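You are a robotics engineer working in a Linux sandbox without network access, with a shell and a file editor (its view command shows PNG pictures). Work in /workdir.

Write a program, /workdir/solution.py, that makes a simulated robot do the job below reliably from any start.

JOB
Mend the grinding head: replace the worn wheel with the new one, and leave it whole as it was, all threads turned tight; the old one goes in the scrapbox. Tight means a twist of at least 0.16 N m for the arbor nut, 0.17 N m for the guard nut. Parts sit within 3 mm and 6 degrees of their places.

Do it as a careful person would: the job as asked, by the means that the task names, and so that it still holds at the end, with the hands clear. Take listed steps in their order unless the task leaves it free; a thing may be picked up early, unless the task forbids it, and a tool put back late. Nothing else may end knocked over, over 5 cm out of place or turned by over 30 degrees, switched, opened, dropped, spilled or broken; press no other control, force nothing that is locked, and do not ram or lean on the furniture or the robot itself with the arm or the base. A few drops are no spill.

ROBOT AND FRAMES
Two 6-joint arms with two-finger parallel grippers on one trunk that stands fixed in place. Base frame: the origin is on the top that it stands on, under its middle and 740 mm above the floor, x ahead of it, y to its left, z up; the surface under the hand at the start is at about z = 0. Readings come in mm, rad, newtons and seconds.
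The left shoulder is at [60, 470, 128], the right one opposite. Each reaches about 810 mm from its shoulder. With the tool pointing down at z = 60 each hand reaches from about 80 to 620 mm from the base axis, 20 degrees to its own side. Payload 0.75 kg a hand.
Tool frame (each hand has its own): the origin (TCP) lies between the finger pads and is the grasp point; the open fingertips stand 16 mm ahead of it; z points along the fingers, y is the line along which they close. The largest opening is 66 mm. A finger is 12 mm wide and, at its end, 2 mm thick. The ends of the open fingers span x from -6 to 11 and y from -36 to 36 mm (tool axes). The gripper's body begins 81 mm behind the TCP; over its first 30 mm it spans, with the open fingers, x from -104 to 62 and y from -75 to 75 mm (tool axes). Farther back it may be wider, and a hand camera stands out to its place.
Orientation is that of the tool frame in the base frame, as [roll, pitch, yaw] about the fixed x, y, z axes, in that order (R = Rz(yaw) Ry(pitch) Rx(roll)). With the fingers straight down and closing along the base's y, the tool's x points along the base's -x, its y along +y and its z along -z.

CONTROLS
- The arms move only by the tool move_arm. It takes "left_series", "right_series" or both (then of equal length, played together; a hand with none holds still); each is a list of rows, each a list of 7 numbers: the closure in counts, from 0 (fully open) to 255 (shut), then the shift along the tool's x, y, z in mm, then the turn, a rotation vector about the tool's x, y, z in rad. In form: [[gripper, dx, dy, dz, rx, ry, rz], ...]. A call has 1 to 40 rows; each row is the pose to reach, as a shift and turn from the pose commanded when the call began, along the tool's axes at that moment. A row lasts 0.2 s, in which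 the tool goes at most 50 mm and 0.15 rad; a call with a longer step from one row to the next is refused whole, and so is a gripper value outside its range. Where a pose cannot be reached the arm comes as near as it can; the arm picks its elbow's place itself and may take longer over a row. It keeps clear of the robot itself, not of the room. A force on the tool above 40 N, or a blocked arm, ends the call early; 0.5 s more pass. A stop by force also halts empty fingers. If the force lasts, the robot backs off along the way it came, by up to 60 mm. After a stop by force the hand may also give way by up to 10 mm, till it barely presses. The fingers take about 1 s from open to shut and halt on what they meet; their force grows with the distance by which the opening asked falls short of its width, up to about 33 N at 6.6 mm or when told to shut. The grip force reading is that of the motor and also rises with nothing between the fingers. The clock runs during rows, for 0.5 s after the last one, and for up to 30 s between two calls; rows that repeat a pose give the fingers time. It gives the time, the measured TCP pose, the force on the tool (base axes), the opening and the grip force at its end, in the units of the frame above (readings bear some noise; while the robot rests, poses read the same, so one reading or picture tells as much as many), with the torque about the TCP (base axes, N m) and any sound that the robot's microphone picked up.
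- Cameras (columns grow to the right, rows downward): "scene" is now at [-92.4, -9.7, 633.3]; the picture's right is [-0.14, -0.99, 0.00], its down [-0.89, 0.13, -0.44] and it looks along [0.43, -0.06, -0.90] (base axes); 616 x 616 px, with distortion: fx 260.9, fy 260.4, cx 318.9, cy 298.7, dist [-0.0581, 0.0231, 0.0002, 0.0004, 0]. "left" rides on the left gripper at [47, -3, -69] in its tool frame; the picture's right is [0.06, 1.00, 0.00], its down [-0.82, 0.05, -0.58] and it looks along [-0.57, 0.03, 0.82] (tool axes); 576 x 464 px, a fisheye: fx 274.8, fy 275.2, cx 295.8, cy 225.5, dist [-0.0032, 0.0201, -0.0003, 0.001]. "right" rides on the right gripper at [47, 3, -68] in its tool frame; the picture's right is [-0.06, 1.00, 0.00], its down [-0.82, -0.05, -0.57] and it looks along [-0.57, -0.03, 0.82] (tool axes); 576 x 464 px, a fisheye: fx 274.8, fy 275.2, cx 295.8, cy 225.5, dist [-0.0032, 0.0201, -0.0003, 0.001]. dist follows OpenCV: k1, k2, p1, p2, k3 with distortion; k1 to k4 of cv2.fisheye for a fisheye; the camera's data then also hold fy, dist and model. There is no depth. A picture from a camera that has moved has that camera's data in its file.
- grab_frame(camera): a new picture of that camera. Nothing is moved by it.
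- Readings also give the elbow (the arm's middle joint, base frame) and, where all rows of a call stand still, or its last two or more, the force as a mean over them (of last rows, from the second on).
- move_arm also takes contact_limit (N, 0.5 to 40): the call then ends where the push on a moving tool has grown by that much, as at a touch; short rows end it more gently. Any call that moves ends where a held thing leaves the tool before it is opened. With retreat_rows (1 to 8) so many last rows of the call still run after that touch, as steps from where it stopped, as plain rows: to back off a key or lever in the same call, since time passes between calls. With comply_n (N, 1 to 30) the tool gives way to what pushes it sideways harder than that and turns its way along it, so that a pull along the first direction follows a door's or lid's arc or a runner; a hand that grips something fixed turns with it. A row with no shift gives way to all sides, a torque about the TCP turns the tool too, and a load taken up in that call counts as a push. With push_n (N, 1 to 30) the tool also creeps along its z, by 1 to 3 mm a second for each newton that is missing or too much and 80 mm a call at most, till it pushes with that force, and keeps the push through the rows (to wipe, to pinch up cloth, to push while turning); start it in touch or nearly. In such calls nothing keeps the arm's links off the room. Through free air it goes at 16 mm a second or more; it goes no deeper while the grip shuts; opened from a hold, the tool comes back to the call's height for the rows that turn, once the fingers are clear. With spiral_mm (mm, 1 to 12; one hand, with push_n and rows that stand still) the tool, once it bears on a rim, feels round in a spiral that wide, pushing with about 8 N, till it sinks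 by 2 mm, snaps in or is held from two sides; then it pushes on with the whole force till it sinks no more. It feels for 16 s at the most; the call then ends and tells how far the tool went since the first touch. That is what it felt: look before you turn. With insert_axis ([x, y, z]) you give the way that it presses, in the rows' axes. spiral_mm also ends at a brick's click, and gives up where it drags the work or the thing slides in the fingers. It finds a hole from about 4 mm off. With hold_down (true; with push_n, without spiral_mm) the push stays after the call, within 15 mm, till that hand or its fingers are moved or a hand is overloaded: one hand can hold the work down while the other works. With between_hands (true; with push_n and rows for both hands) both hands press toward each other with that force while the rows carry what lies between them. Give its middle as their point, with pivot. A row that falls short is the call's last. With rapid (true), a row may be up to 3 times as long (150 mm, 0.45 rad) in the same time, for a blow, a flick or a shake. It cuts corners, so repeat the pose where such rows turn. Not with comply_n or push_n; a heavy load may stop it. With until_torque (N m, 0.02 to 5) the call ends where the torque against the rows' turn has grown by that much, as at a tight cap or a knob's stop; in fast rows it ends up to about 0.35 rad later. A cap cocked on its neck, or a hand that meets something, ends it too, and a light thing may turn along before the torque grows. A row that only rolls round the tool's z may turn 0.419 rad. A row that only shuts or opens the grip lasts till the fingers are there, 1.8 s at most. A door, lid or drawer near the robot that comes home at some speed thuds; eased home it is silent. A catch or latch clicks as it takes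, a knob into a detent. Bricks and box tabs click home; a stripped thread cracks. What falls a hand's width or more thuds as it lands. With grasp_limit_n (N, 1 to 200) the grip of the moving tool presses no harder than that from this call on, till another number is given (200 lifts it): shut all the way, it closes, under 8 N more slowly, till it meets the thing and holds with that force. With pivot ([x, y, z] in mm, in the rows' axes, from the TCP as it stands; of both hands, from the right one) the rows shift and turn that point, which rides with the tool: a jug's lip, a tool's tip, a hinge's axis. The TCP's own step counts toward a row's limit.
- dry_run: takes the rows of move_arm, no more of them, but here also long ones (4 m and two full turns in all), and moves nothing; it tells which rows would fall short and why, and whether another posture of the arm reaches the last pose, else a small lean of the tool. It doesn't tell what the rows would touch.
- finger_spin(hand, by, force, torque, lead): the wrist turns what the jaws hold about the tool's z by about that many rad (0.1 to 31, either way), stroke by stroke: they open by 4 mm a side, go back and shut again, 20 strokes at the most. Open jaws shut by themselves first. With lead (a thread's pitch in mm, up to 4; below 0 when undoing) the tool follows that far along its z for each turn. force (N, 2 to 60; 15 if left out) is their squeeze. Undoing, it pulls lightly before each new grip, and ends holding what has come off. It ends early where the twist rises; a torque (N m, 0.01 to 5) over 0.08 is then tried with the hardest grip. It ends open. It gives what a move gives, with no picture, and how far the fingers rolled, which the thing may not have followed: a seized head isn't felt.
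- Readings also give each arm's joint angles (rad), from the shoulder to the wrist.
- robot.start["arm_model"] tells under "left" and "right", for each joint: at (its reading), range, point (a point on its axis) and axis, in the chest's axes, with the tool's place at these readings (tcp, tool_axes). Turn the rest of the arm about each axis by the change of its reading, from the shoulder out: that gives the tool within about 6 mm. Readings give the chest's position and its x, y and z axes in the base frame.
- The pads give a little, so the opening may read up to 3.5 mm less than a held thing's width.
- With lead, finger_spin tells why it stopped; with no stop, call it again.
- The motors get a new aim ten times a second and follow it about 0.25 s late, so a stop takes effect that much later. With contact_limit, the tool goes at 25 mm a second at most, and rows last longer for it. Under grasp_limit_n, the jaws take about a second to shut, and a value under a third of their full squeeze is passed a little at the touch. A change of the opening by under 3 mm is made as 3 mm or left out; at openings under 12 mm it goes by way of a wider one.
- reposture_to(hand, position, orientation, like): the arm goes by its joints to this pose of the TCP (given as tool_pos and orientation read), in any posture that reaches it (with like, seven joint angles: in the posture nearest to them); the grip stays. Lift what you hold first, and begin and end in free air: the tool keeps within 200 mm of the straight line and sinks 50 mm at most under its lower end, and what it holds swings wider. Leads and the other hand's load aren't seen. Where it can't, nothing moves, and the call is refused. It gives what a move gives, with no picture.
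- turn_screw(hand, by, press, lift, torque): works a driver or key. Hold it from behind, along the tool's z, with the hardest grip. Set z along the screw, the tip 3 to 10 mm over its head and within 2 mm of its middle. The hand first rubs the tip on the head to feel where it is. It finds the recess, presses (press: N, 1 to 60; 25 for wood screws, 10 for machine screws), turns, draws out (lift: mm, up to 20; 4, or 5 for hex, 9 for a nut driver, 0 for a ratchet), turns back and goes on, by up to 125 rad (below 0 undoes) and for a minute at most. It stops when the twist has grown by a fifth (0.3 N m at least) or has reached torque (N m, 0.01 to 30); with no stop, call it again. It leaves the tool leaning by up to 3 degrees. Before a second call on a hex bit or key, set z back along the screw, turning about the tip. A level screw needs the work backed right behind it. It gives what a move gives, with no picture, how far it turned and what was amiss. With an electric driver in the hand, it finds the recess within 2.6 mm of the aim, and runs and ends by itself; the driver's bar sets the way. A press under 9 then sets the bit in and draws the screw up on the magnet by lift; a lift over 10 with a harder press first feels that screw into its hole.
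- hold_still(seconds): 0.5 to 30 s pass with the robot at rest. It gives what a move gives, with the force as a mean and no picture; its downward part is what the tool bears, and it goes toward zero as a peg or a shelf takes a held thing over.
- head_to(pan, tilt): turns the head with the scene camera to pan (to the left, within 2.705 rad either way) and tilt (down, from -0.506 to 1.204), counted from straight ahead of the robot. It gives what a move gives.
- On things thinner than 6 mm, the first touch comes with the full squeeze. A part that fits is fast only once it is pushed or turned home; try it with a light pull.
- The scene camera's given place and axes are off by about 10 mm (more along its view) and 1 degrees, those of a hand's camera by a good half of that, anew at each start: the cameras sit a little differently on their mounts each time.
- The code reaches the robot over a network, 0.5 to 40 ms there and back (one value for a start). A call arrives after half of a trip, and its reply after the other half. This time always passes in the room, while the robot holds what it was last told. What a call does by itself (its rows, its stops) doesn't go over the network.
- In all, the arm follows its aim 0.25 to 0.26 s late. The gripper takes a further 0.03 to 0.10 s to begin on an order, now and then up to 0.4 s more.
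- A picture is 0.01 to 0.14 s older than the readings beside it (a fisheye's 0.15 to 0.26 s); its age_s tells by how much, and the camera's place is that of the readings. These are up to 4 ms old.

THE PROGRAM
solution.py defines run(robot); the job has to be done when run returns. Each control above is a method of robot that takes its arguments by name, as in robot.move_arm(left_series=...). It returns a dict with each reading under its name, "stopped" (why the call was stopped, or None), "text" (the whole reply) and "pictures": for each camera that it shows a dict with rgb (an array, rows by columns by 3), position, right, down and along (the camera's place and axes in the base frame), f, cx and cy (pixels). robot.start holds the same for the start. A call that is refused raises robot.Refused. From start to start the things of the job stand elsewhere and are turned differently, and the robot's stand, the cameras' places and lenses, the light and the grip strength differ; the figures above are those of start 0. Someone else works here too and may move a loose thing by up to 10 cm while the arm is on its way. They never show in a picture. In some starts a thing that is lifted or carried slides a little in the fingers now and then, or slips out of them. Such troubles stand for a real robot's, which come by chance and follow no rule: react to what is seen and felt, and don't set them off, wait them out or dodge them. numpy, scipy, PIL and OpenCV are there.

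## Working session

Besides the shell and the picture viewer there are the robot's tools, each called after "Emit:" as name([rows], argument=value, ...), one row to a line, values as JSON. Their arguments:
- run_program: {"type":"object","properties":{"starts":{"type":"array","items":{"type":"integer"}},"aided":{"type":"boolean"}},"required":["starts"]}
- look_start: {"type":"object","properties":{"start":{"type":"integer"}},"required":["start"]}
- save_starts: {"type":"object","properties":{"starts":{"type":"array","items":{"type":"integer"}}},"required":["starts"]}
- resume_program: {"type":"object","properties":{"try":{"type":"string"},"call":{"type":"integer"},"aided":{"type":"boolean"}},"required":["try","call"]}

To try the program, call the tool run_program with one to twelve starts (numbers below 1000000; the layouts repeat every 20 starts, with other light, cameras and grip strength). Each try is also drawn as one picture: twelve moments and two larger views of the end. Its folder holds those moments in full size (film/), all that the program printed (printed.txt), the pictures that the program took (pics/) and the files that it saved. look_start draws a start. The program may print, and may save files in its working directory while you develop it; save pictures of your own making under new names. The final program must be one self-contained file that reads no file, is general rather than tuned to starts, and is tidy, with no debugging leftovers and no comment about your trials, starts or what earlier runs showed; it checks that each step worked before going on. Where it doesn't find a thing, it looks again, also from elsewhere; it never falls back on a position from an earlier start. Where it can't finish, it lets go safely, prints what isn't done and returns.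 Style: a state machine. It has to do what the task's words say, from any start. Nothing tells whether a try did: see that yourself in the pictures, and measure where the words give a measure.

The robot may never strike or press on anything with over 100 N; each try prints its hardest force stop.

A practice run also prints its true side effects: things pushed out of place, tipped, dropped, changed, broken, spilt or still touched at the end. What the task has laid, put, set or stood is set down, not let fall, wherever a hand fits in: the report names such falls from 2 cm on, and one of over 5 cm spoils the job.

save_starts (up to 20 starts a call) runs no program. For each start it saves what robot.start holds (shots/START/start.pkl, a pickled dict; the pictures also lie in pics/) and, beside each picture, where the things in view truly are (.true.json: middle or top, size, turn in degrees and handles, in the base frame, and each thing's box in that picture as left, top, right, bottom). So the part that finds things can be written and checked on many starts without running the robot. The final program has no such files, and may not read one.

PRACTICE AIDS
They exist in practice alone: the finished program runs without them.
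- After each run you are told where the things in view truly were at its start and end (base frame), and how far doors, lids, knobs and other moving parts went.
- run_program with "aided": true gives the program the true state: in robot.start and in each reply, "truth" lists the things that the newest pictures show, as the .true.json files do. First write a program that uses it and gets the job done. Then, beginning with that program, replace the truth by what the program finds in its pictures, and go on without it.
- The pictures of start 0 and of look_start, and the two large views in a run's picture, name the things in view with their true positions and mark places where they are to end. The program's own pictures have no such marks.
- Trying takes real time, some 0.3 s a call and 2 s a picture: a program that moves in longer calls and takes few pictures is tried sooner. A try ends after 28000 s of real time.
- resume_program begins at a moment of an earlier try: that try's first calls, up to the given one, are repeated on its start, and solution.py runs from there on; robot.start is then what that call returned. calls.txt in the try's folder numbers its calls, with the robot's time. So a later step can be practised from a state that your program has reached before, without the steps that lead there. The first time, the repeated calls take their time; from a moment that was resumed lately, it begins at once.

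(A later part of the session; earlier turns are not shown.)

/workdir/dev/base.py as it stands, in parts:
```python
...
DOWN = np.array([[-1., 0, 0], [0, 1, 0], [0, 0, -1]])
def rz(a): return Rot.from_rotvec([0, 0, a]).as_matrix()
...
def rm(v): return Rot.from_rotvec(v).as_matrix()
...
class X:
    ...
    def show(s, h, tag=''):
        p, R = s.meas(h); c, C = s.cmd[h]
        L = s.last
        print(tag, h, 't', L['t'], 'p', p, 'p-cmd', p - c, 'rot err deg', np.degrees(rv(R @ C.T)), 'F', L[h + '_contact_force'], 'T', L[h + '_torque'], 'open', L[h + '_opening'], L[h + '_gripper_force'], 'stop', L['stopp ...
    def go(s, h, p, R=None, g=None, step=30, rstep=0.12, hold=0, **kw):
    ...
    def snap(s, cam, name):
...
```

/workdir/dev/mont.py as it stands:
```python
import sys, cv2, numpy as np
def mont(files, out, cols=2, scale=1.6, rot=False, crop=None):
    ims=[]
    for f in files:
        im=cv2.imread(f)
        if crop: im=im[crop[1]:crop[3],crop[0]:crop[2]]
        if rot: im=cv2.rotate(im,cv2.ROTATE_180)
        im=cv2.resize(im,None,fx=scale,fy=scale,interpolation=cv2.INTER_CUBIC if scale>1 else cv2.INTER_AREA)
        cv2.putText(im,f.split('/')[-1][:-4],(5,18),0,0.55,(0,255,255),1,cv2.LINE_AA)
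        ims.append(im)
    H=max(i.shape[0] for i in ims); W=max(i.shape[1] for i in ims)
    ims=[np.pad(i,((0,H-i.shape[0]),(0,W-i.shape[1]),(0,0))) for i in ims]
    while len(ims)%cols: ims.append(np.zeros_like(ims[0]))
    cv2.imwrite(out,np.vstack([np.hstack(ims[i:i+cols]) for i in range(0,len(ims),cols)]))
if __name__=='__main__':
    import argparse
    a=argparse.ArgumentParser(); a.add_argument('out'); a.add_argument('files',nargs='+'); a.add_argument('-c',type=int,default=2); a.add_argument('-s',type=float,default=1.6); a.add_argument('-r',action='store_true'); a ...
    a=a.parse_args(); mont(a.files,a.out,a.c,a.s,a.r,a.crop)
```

View /workdir/view/a.png

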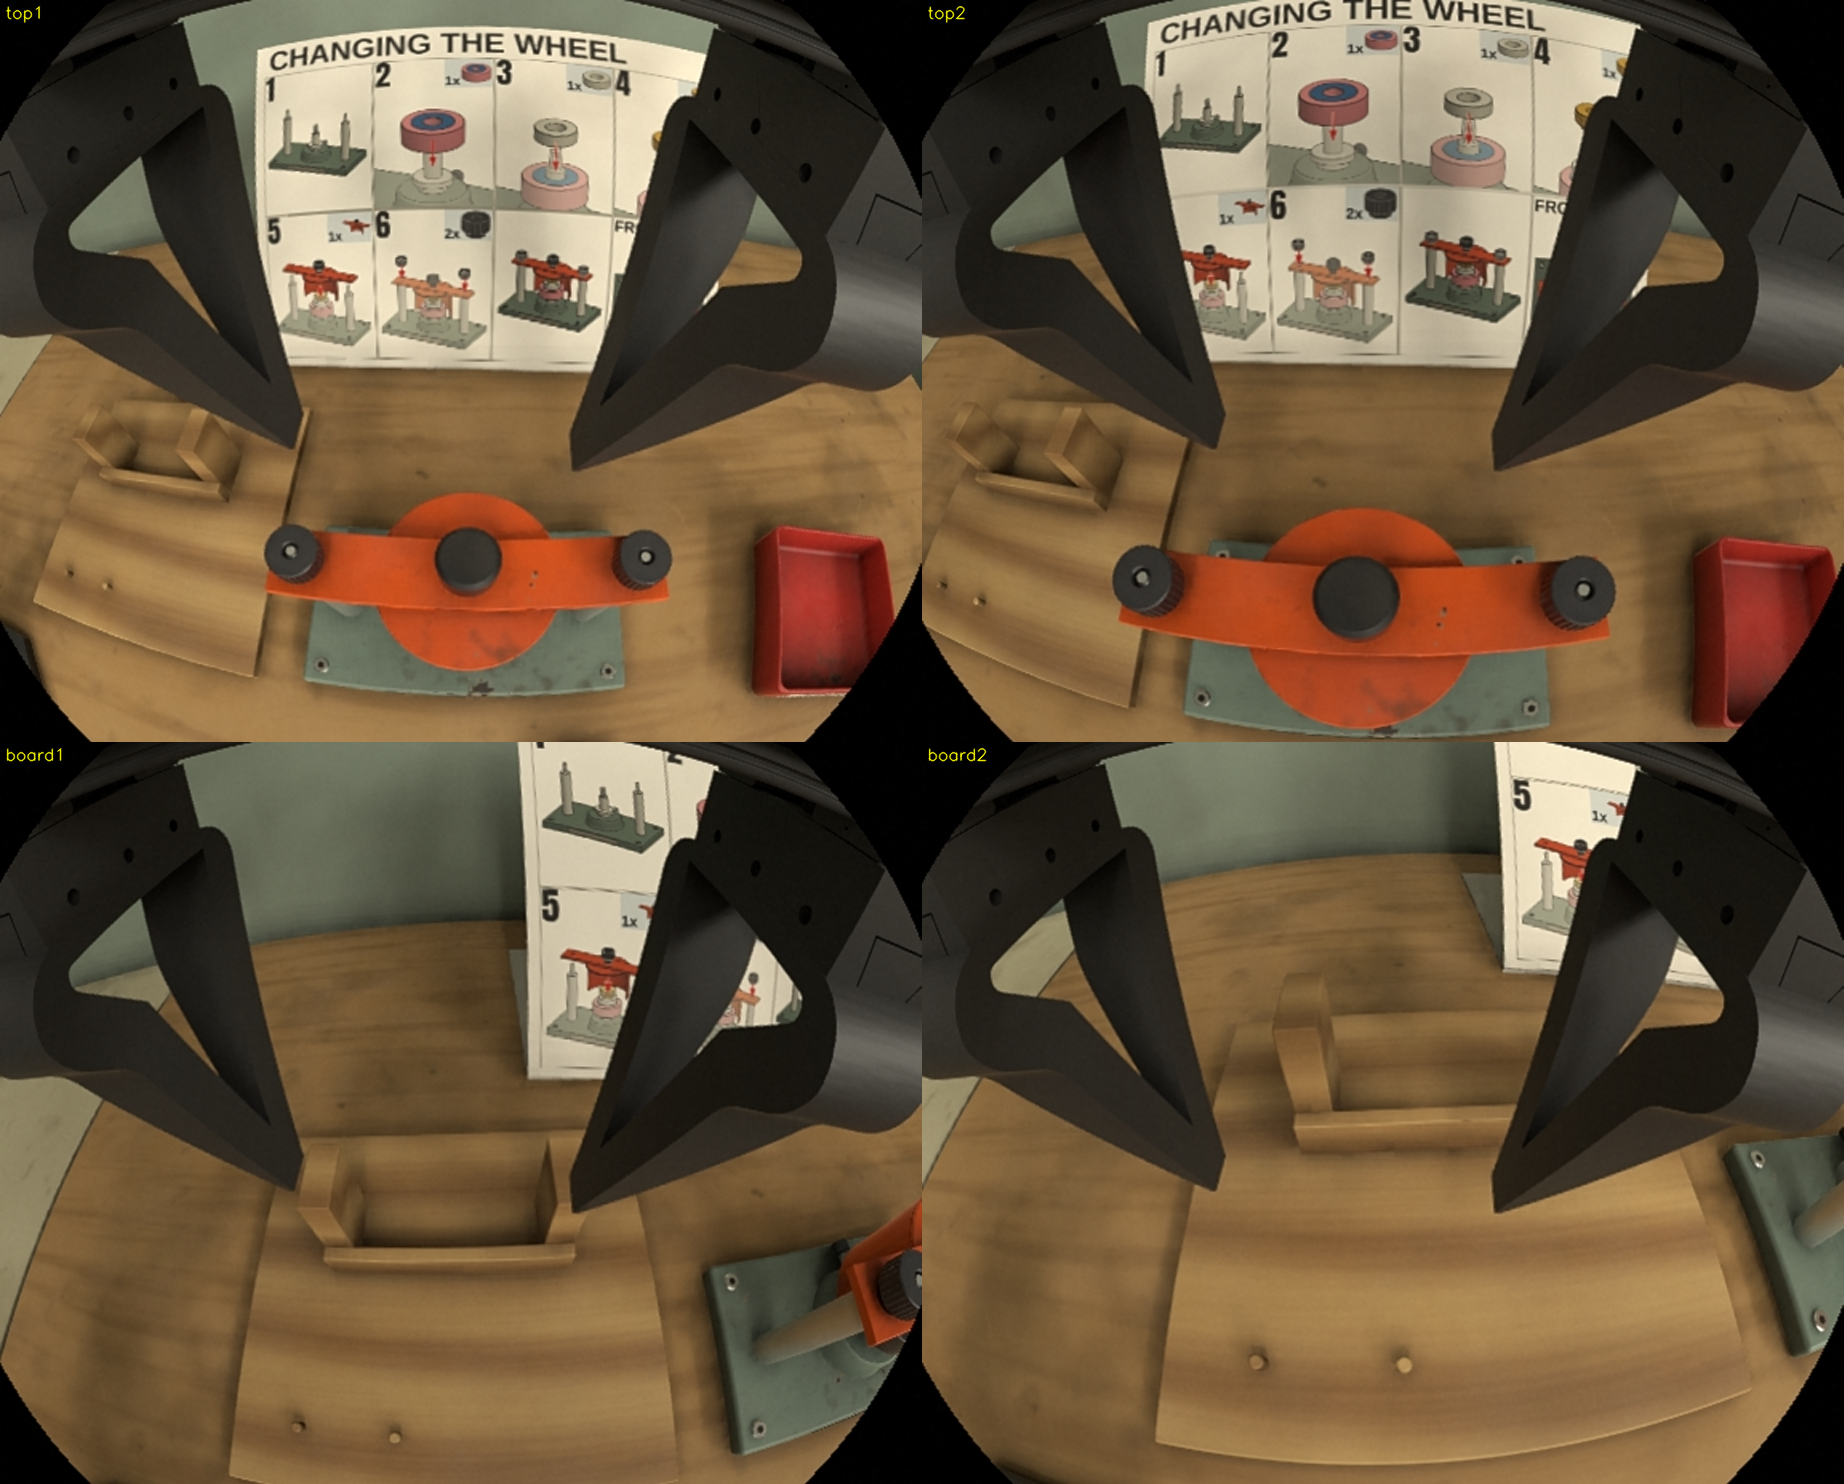

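View /workdir/view/b.png

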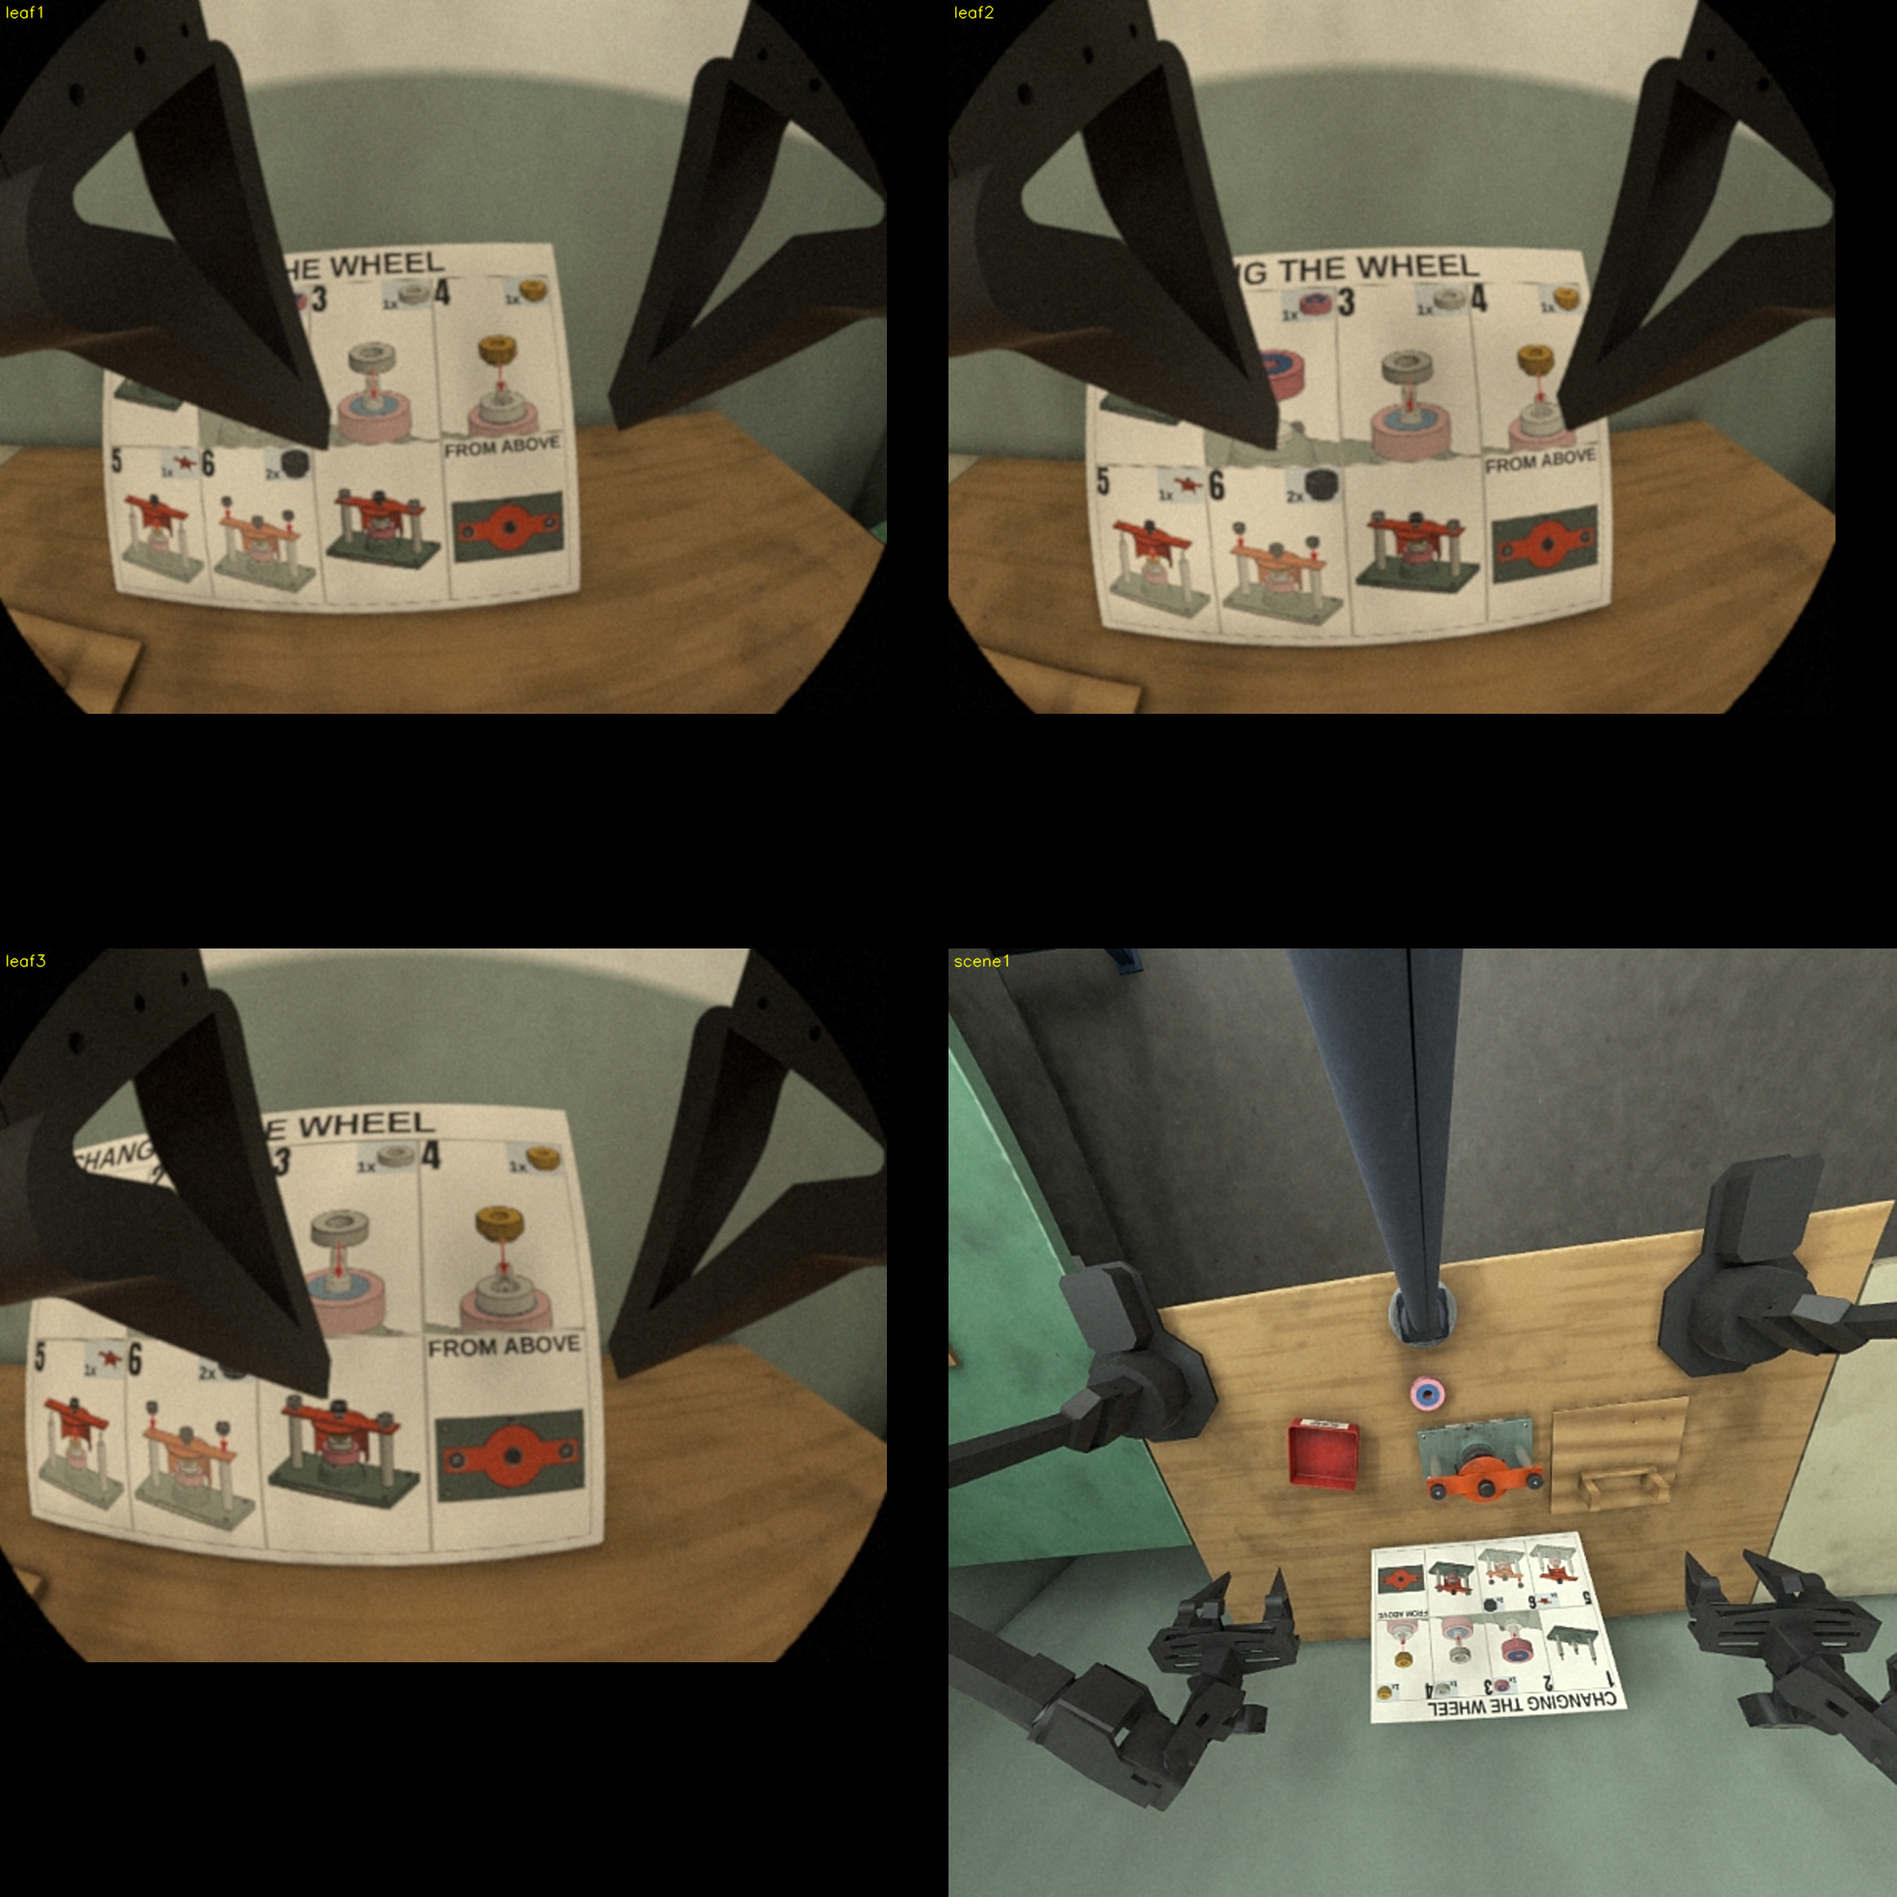

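View /workdir/view/c.png

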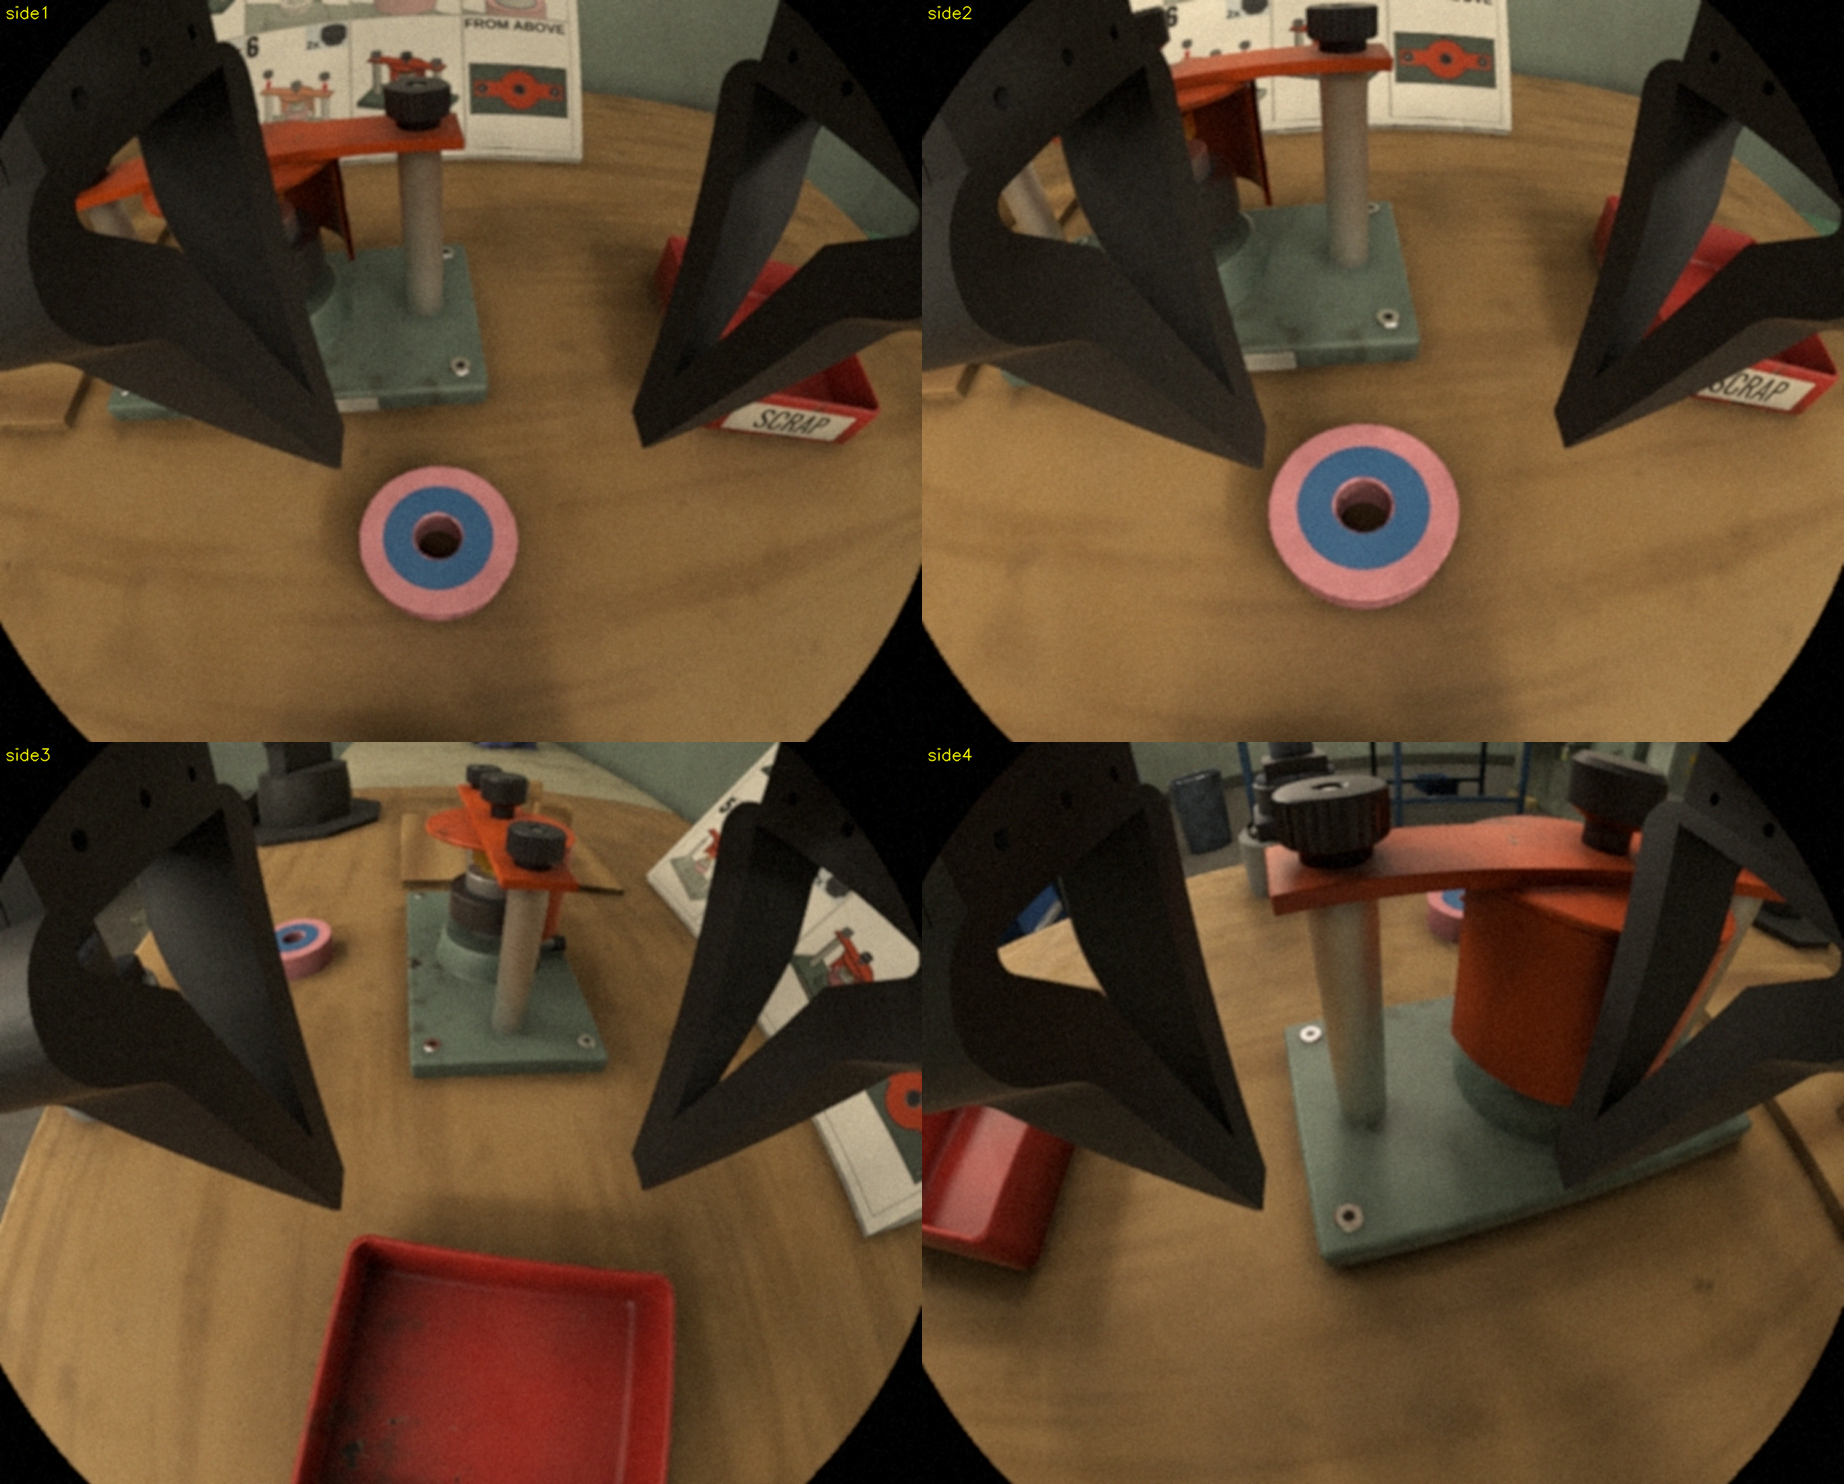

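```bash
cd /workdir; ls -la --time-style=full-iso runs/002_start0/{solution.py,top1.png,side4.png,film.png}; python3 dev/mont.py view/a.png $(for s in 1 2 3 4 5 6 7 8 9 10 11 12; do echo shots/$s/pics/000_left.png shots/$s/pics/000_right.png; done) -c 6 -s 0.5 -r
cat > dev/fk.py <<'EOF'
import pickle, glob, numpy as np
from scipy.spatial.transform import Rotation as Rot
np.set_printoptions(precision=3, suppress=True, linewidth=200)
st=pickle.load(open('shots/0/start.pkl','rb'))
def fk(m,q):
    p=np.array(m['tcp']);R=np.array(m['tool_axes']).T
    for j in range(6,-1,-1):
        if j==2: continue
        a=np.array(m['axis'][j]);c=np.array(m['point'][j]);Q=Rot.from_rotvec(a*(q[j]-m['at'][j])).as_matrix()
        p=c+Q@(p-c);R=Q@R
    return p+[0,0,128],R
for f in sorted(glob.glob('runs/002_start0/*.pkl')):
    d=pickle.load(open(f,'rb'))
    for h in('left','right'):
        p,R=fk(st['arm_model'][h],d[h+'_joint angles'])
        Rm=Rot.from_euler('xyz',d[h+'_orientation']).as_matrix()
        print(f[-10:],h,p-d[h+'_tool_pos'],np.degrees(Rot.from_matrix(R@Rm.T).as_rotvec()),d[h+'_joint angles'])
    pic=d['pic']
    h='left' if f.split('/')[-1][:3] in('top','boa') else 'right'
    Rm=Rot.from_euler('xyz',d[h+'_orientation']).as_matrix()
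    print('   cam in tool',Rm.T@(pic['position']-d[h+'_tool_pos']),(Rm.T@np.array([pic['right'],pic['down'],pic['along']]).T).T.ravel())
for s in range(6):
    d=pickle.load(open(f'shots/{s}/start.pkl','rb'))
    for h in('left','right'):
        pic=d['pictures'][h]; Rm=Rot.from_euler('xyz',d[h+'_orientation']).as_matrix()
        print(s,h,'cam in tool',Rm.T@(pic['position']-d[h+'_tool_pos']),(Rm.T@np.array([pic['right'],pic['down'],pic['along']]).T).T.ravel())
EOF
python3 dev/fk.py | tail -32
```

```text
-rw-r--r-- 1 agent agent 841113 1970-01-01 00:00:00.000000000 +0000 runs/002_start0/film.png
-rw-r--r-- 1 agent agent 383929 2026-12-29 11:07:32.605570980 +0000 runs/002_start0/side4.png
-rw-r--r-- 1 agent agent   3708 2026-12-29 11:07:02.939141944 +0000 runs/002_start0/solution.py
-rw-r--r-- 1 agent agent 349979 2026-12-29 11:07:06.385570022 +0000 runs/002_start0/top1.png
scene1.pkl right [ 0.391 -0.04   0.184] [-0.037 -0.111 -0.102] [0.855, -0.202, 0.0, 1.609, 0.003, 1.74, 0.855]
   cam in tool [ 345.964  238.693 -348.367] [ 0.143 -0.99   0.003  0.888  0.13   0.442 -0.438 -0.061  0.897]
/side1.pkl left [ 0.062  0.283 -0.242] [ 0.074  0.034 -0.006] [0.592, -0.269, 0.0, 1.662, 0.003, 1.74, 0.593]
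/side1.pkl right [-0.333 -0.284 -0.379] [-0.057  0.081  0.008] [1.417, 0.386, 0.0, 1.477, -0.005, 1.265, 1.417]
   cam in tool [ 47.686   2.257 -68.308] [-0.058  0.998 -0.    -0.817 -0.048 -0.575 -0.574 -0.034  0.819]
/side2.pkl left [-0.038  0.283 -0.242] [ 0.074  0.034 -0.006] [0.592, -0.269, 0.0, 1.662, 0.003, 1.74, 0.593]
/side2.pkl right [-0.329  0.168  0.461] [0.058 0.073 0.03 ] [1.419, 0.419, 0.0, 1.524, -0.005, 1.183, 1.419]
   cam in tool [ 47.488   2.354 -68.104] [-0.059  0.998 -0.    -0.817 -0.048 -0.575 -0.574 -0.034  0.818]
/side3.pkl left [0.105 0.319 0.153] [ 0.01  -0.061 -0.006] [0.592, -0.269, 0.0, 1.66, 0.003, 1.74, 0.593]
/side3.pkl right [-0.367  0.096  0.384] [0.084 0.046 0.056] [1.136, 0.089, 0.0, 1.873, -0.003, 1.162, -0.435]
   cam in tool [ 47.648   3.366 -68.413] [-0.059  0.998  0.    -0.816 -0.048 -0.575 -0.574 -0.034  0.818]
/side4.pkl left [ 0.391 -0.048 -0.002] [-0.084 -0.112 -0.026] [0.592, -0.267, 0.0, 1.658, 0.005, 1.74, 0.593]
/side4.pkl right [ 0.478 -0.319 -0.23 ] [-0.045  0.032 -0.02 ] [1.082, 0.688, 0.0, 1.054, 0.0, 1.419, -1.918]
   cam in tool [ 46.602   3.361 -68.279] [-0.058  0.998 -0.    -0.817 -0.048 -0.575 -0.574 -0.033  0.818]
0/top1.pkl left [ 0.036 -0.03  -0.05 ] [ 0.027  0.044 -0.078] [1.121, 0.309, 0.0, 1.175, -0.003, 1.663, 1.122]
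0/top1.pkl right [-0.312 -0.279 -0.204] [-0.052  0.002  0.012] [0.857, -0.199, 0.0, 1.607, 0.003, 1.742, 0.855]
   cam in tool [ 46.974  -3.242 -69.513] [ 0.06   0.998  0.    -0.817  0.049 -0.575 -0.574  0.034  0.818]
0/top2.pkl left [0.336 0.014 0.562] [-0.121 -0.032  0.079] [1.066, 0.354, 0.0, 1.215, -0.003, 1.56, 1.07]
0/top2.pkl right [-0.154 -0.011  0.481] [ 0.121 -0.148  0.012] [0.857, -0.201, 0.0, 1.607, 0.003, 1.74, 0.855]
   cam in tool [ 46.788  -3.356 -69.3  ] [ 0.062  0.998  0.    -0.817  0.051 -0.575 -0.574  0.035  0.818]
0 left cam in tool [ 46.726  -3.521 -69.615] [ 0.062  0.998  0.    -0.816  0.051 -0.576 -0.575  0.036  0.817]
0 right cam in tool [ 47.237   2.215 -68.298] [-0.059  0.998  0.    -0.817 -0.048 -0.575 -0.574 -0.034  0.818]
1 left cam in tool [ 47.318  -2.182 -68.998] [ 0.061  0.998  0.001 -0.815  0.05  -0.577 -0.576  0.034  0.817]
1 right cam in tool [ 46.91    3.342 -67.991] [-0.059  0.998  0.001 -0.816 -0.048 -0.576 -0.575 -0.034  0.818]
2 left cam in tool [ 47.379  -2.881 -69.097] [ 0.06   0.998 -0.001 -0.817  0.049 -0.575 -0.574  0.036  0.818]
2 right cam in tool [ 47.171   3.616 -68.222] [-0.06   0.998 -0.001 -0.817 -0.05  -0.575 -0.574 -0.033  0.818]
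3 left cam in tool [ 46.693  -3.292 -69.314] [ 0.06   0.998  0.    -0.816  0.049 -0.575 -0.574  0.034  0.818]
3 right cam in tool [ 47.138   2.21  -67.792] [-0.06   0.998  0.    -0.817 -0.049 -0.574 -0.573 -0.034  0.819]
4 left cam in tool [ 47.218  -3.28  -69.209] [ 0.06   0.998 -0.002 -0.816  0.048 -0.576 -0.575  0.036  0.818]
4 right cam in tool [ 47.772   2.455 -67.997] [-0.061  0.998 -0.002 -0.816 -0.05  -0.575 -0.574 -0.034  0.818]
5 left cam in tool [ 46.54   -2.843 -69.002] [ 0.061  0.998 -0.002 -0.817  0.049 -0.575 -0.574  0.037  0.818]
5 right cam in tool [ 46.674   2.587 -68.3  ] [-0.057  0.998 -0.001 -0.817 -0.048 -0.575 -0.574 -0.032  0.818]
```

View /workdir/view/a.png

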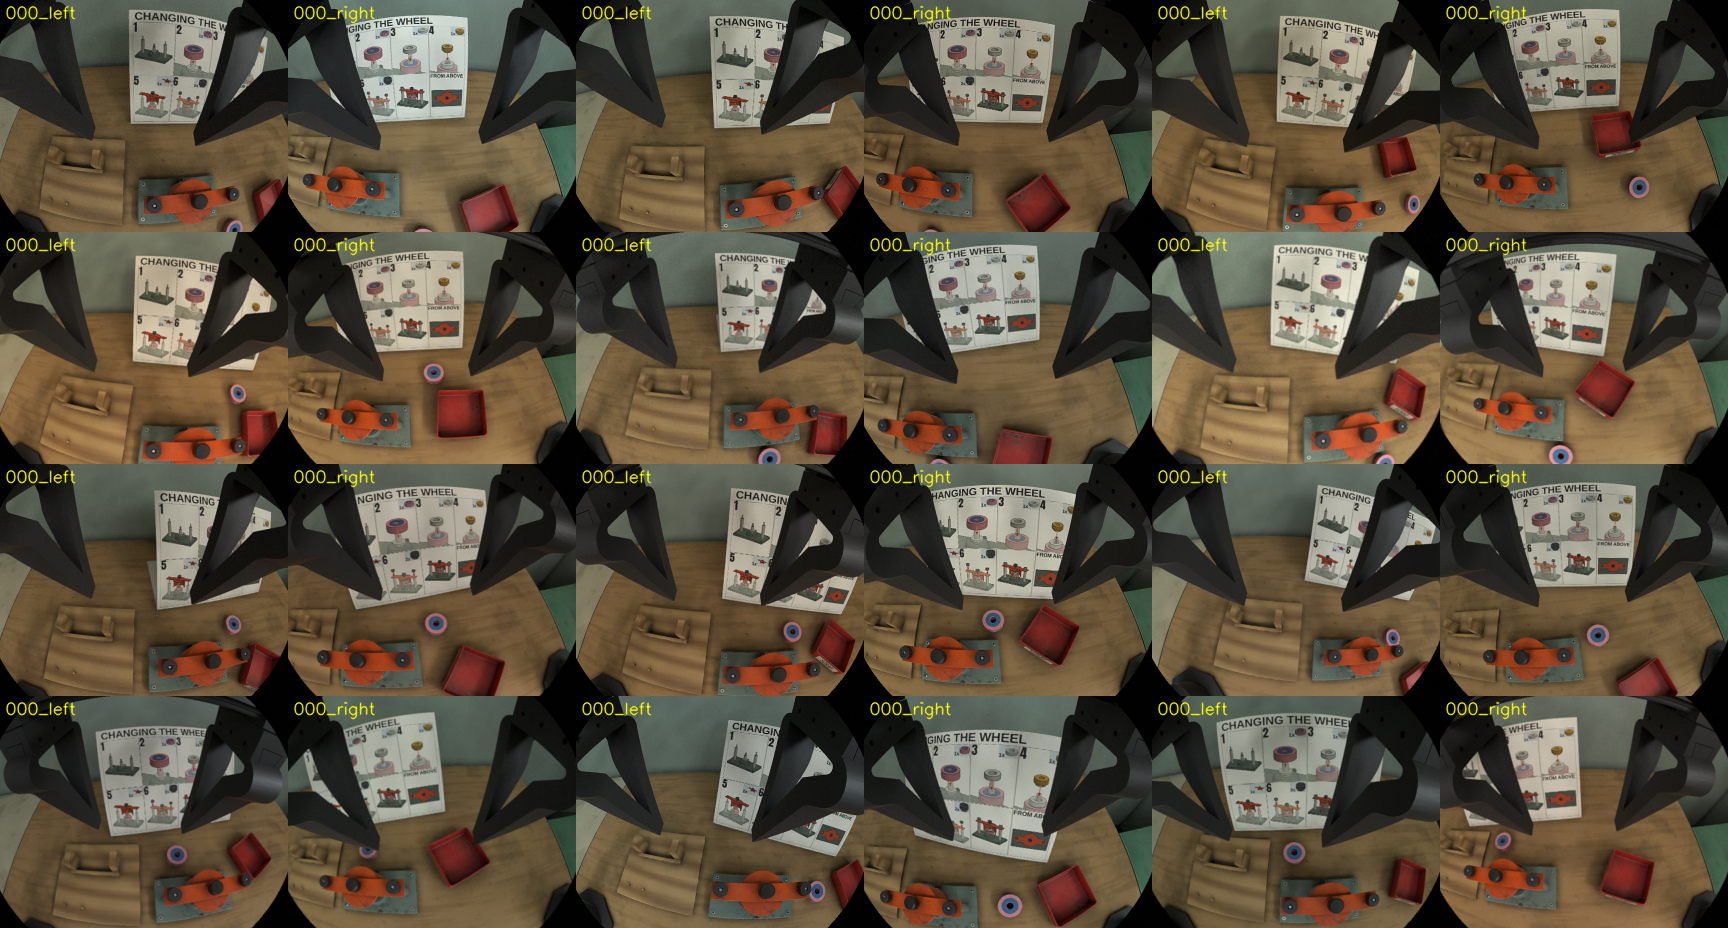

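```bash
cd /workdir; cat > dev/e2.py <<'EOF'
def run(robot):
    x = X(robot)
    log = []
    def rec(h, tag):
        d = {k: v for k, v in x.last.items() if k not in ('pictures', 'truth', 'text')}
        log.append((h, tag, x.cmd[h], d))
    def sync(h, p, R):
        x.last = robot.reposture_to(hand=h, position=list(map(float, p)), orientation=list(Rot.from_matrix(R).as_euler('xyz')))
        x.cmd[h] = (np.array(p, float), R); x.show(h, 'sync'); rec(h, 'sync')
    H = np.array([t['centre'] for t in robot.start['truth'] if t['name'] == 'wheel guard'][0]); H[2] = 0
    sync('right', [250, -300, 250], DOWN)
    print(x.last['text'])
    rng = np.random.default_rng(0)
    for h, sg in (('left', 1), ('right', -1)):
        p0 = H + [0, 74 * sg, 200]
        sync(h, p0, DOWN)
        for ax in range(3):
            for sgn in (1, -1):
                for i in range(8):
                    p = x.cmd[h][0].copy(); p[ax] += sgn * (2 if ax < 2 else 3)
                    x.go(h, p); rec(h, f'step{ax}')
        for i in range(20):
            x.go(h, p0 + rng.uniform(-1, 1, 3) * [30, 30, 20], rm(rng.uniform(-1, 1, 3) * [0.05, 0.05, 0.3]) @ DOWN, hold=i % 3); rec(h, 'rand')
            if i % 5 == 0:
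                x.last = robot.hold_still(seconds=2); rec(h, 'hold')
        k = 0
        for p, R in [([0, 20 * sg, 200], DOWN), ([0, 74 * sg, 200], DOWN), ([0, 74 * sg, 165], DOWN), ([0, 74 * sg, 165], rz(0.8) @ DOWN), ([0, 74 * sg, 165], rz(-0.8) @ DOWN),
                     ([0, 74 * sg, 165], rz(-1.57 * sg) @ DOWN), ([-60, 50 * sg, 170], DOWN), ([-110, 0, 150], DOWN), ([-110, 0, 100], DOWN), ([-110, 60 * sg, 70], DOWN), ([-110, 60 * sg, 180], DOWN),
                     ([0, 160 * sg, 180], rz(-1.57 * sg) @ DOWN), ([0, 160 * sg, 120], rz(-1.57 * sg) @ DOWN), ([0, 160 * sg, 200], DOWN)]:
            x.go(h, H + p, R, hold=1); rec(h, 'view'); x.snap(h, f'{h}_{k:02d}'); k += 1
        x.go(h, H + [-20, 300 * sg, 230], DOWN)
        for g in (0, 60, 110, 160, 210, 255):
            x.go(h, x.cmd[h][0], g=g, hold=5); x.snap(h, f'{h}_g{g:03d}')
        x.go(h, x.cmd[h][0], g=0, hold=5)
    pickle.dump(log, open('log.pkl', 'wb'))
EOF
cat dev/base.py dev/e2.py > solution.py
```

```text
(no output)
```

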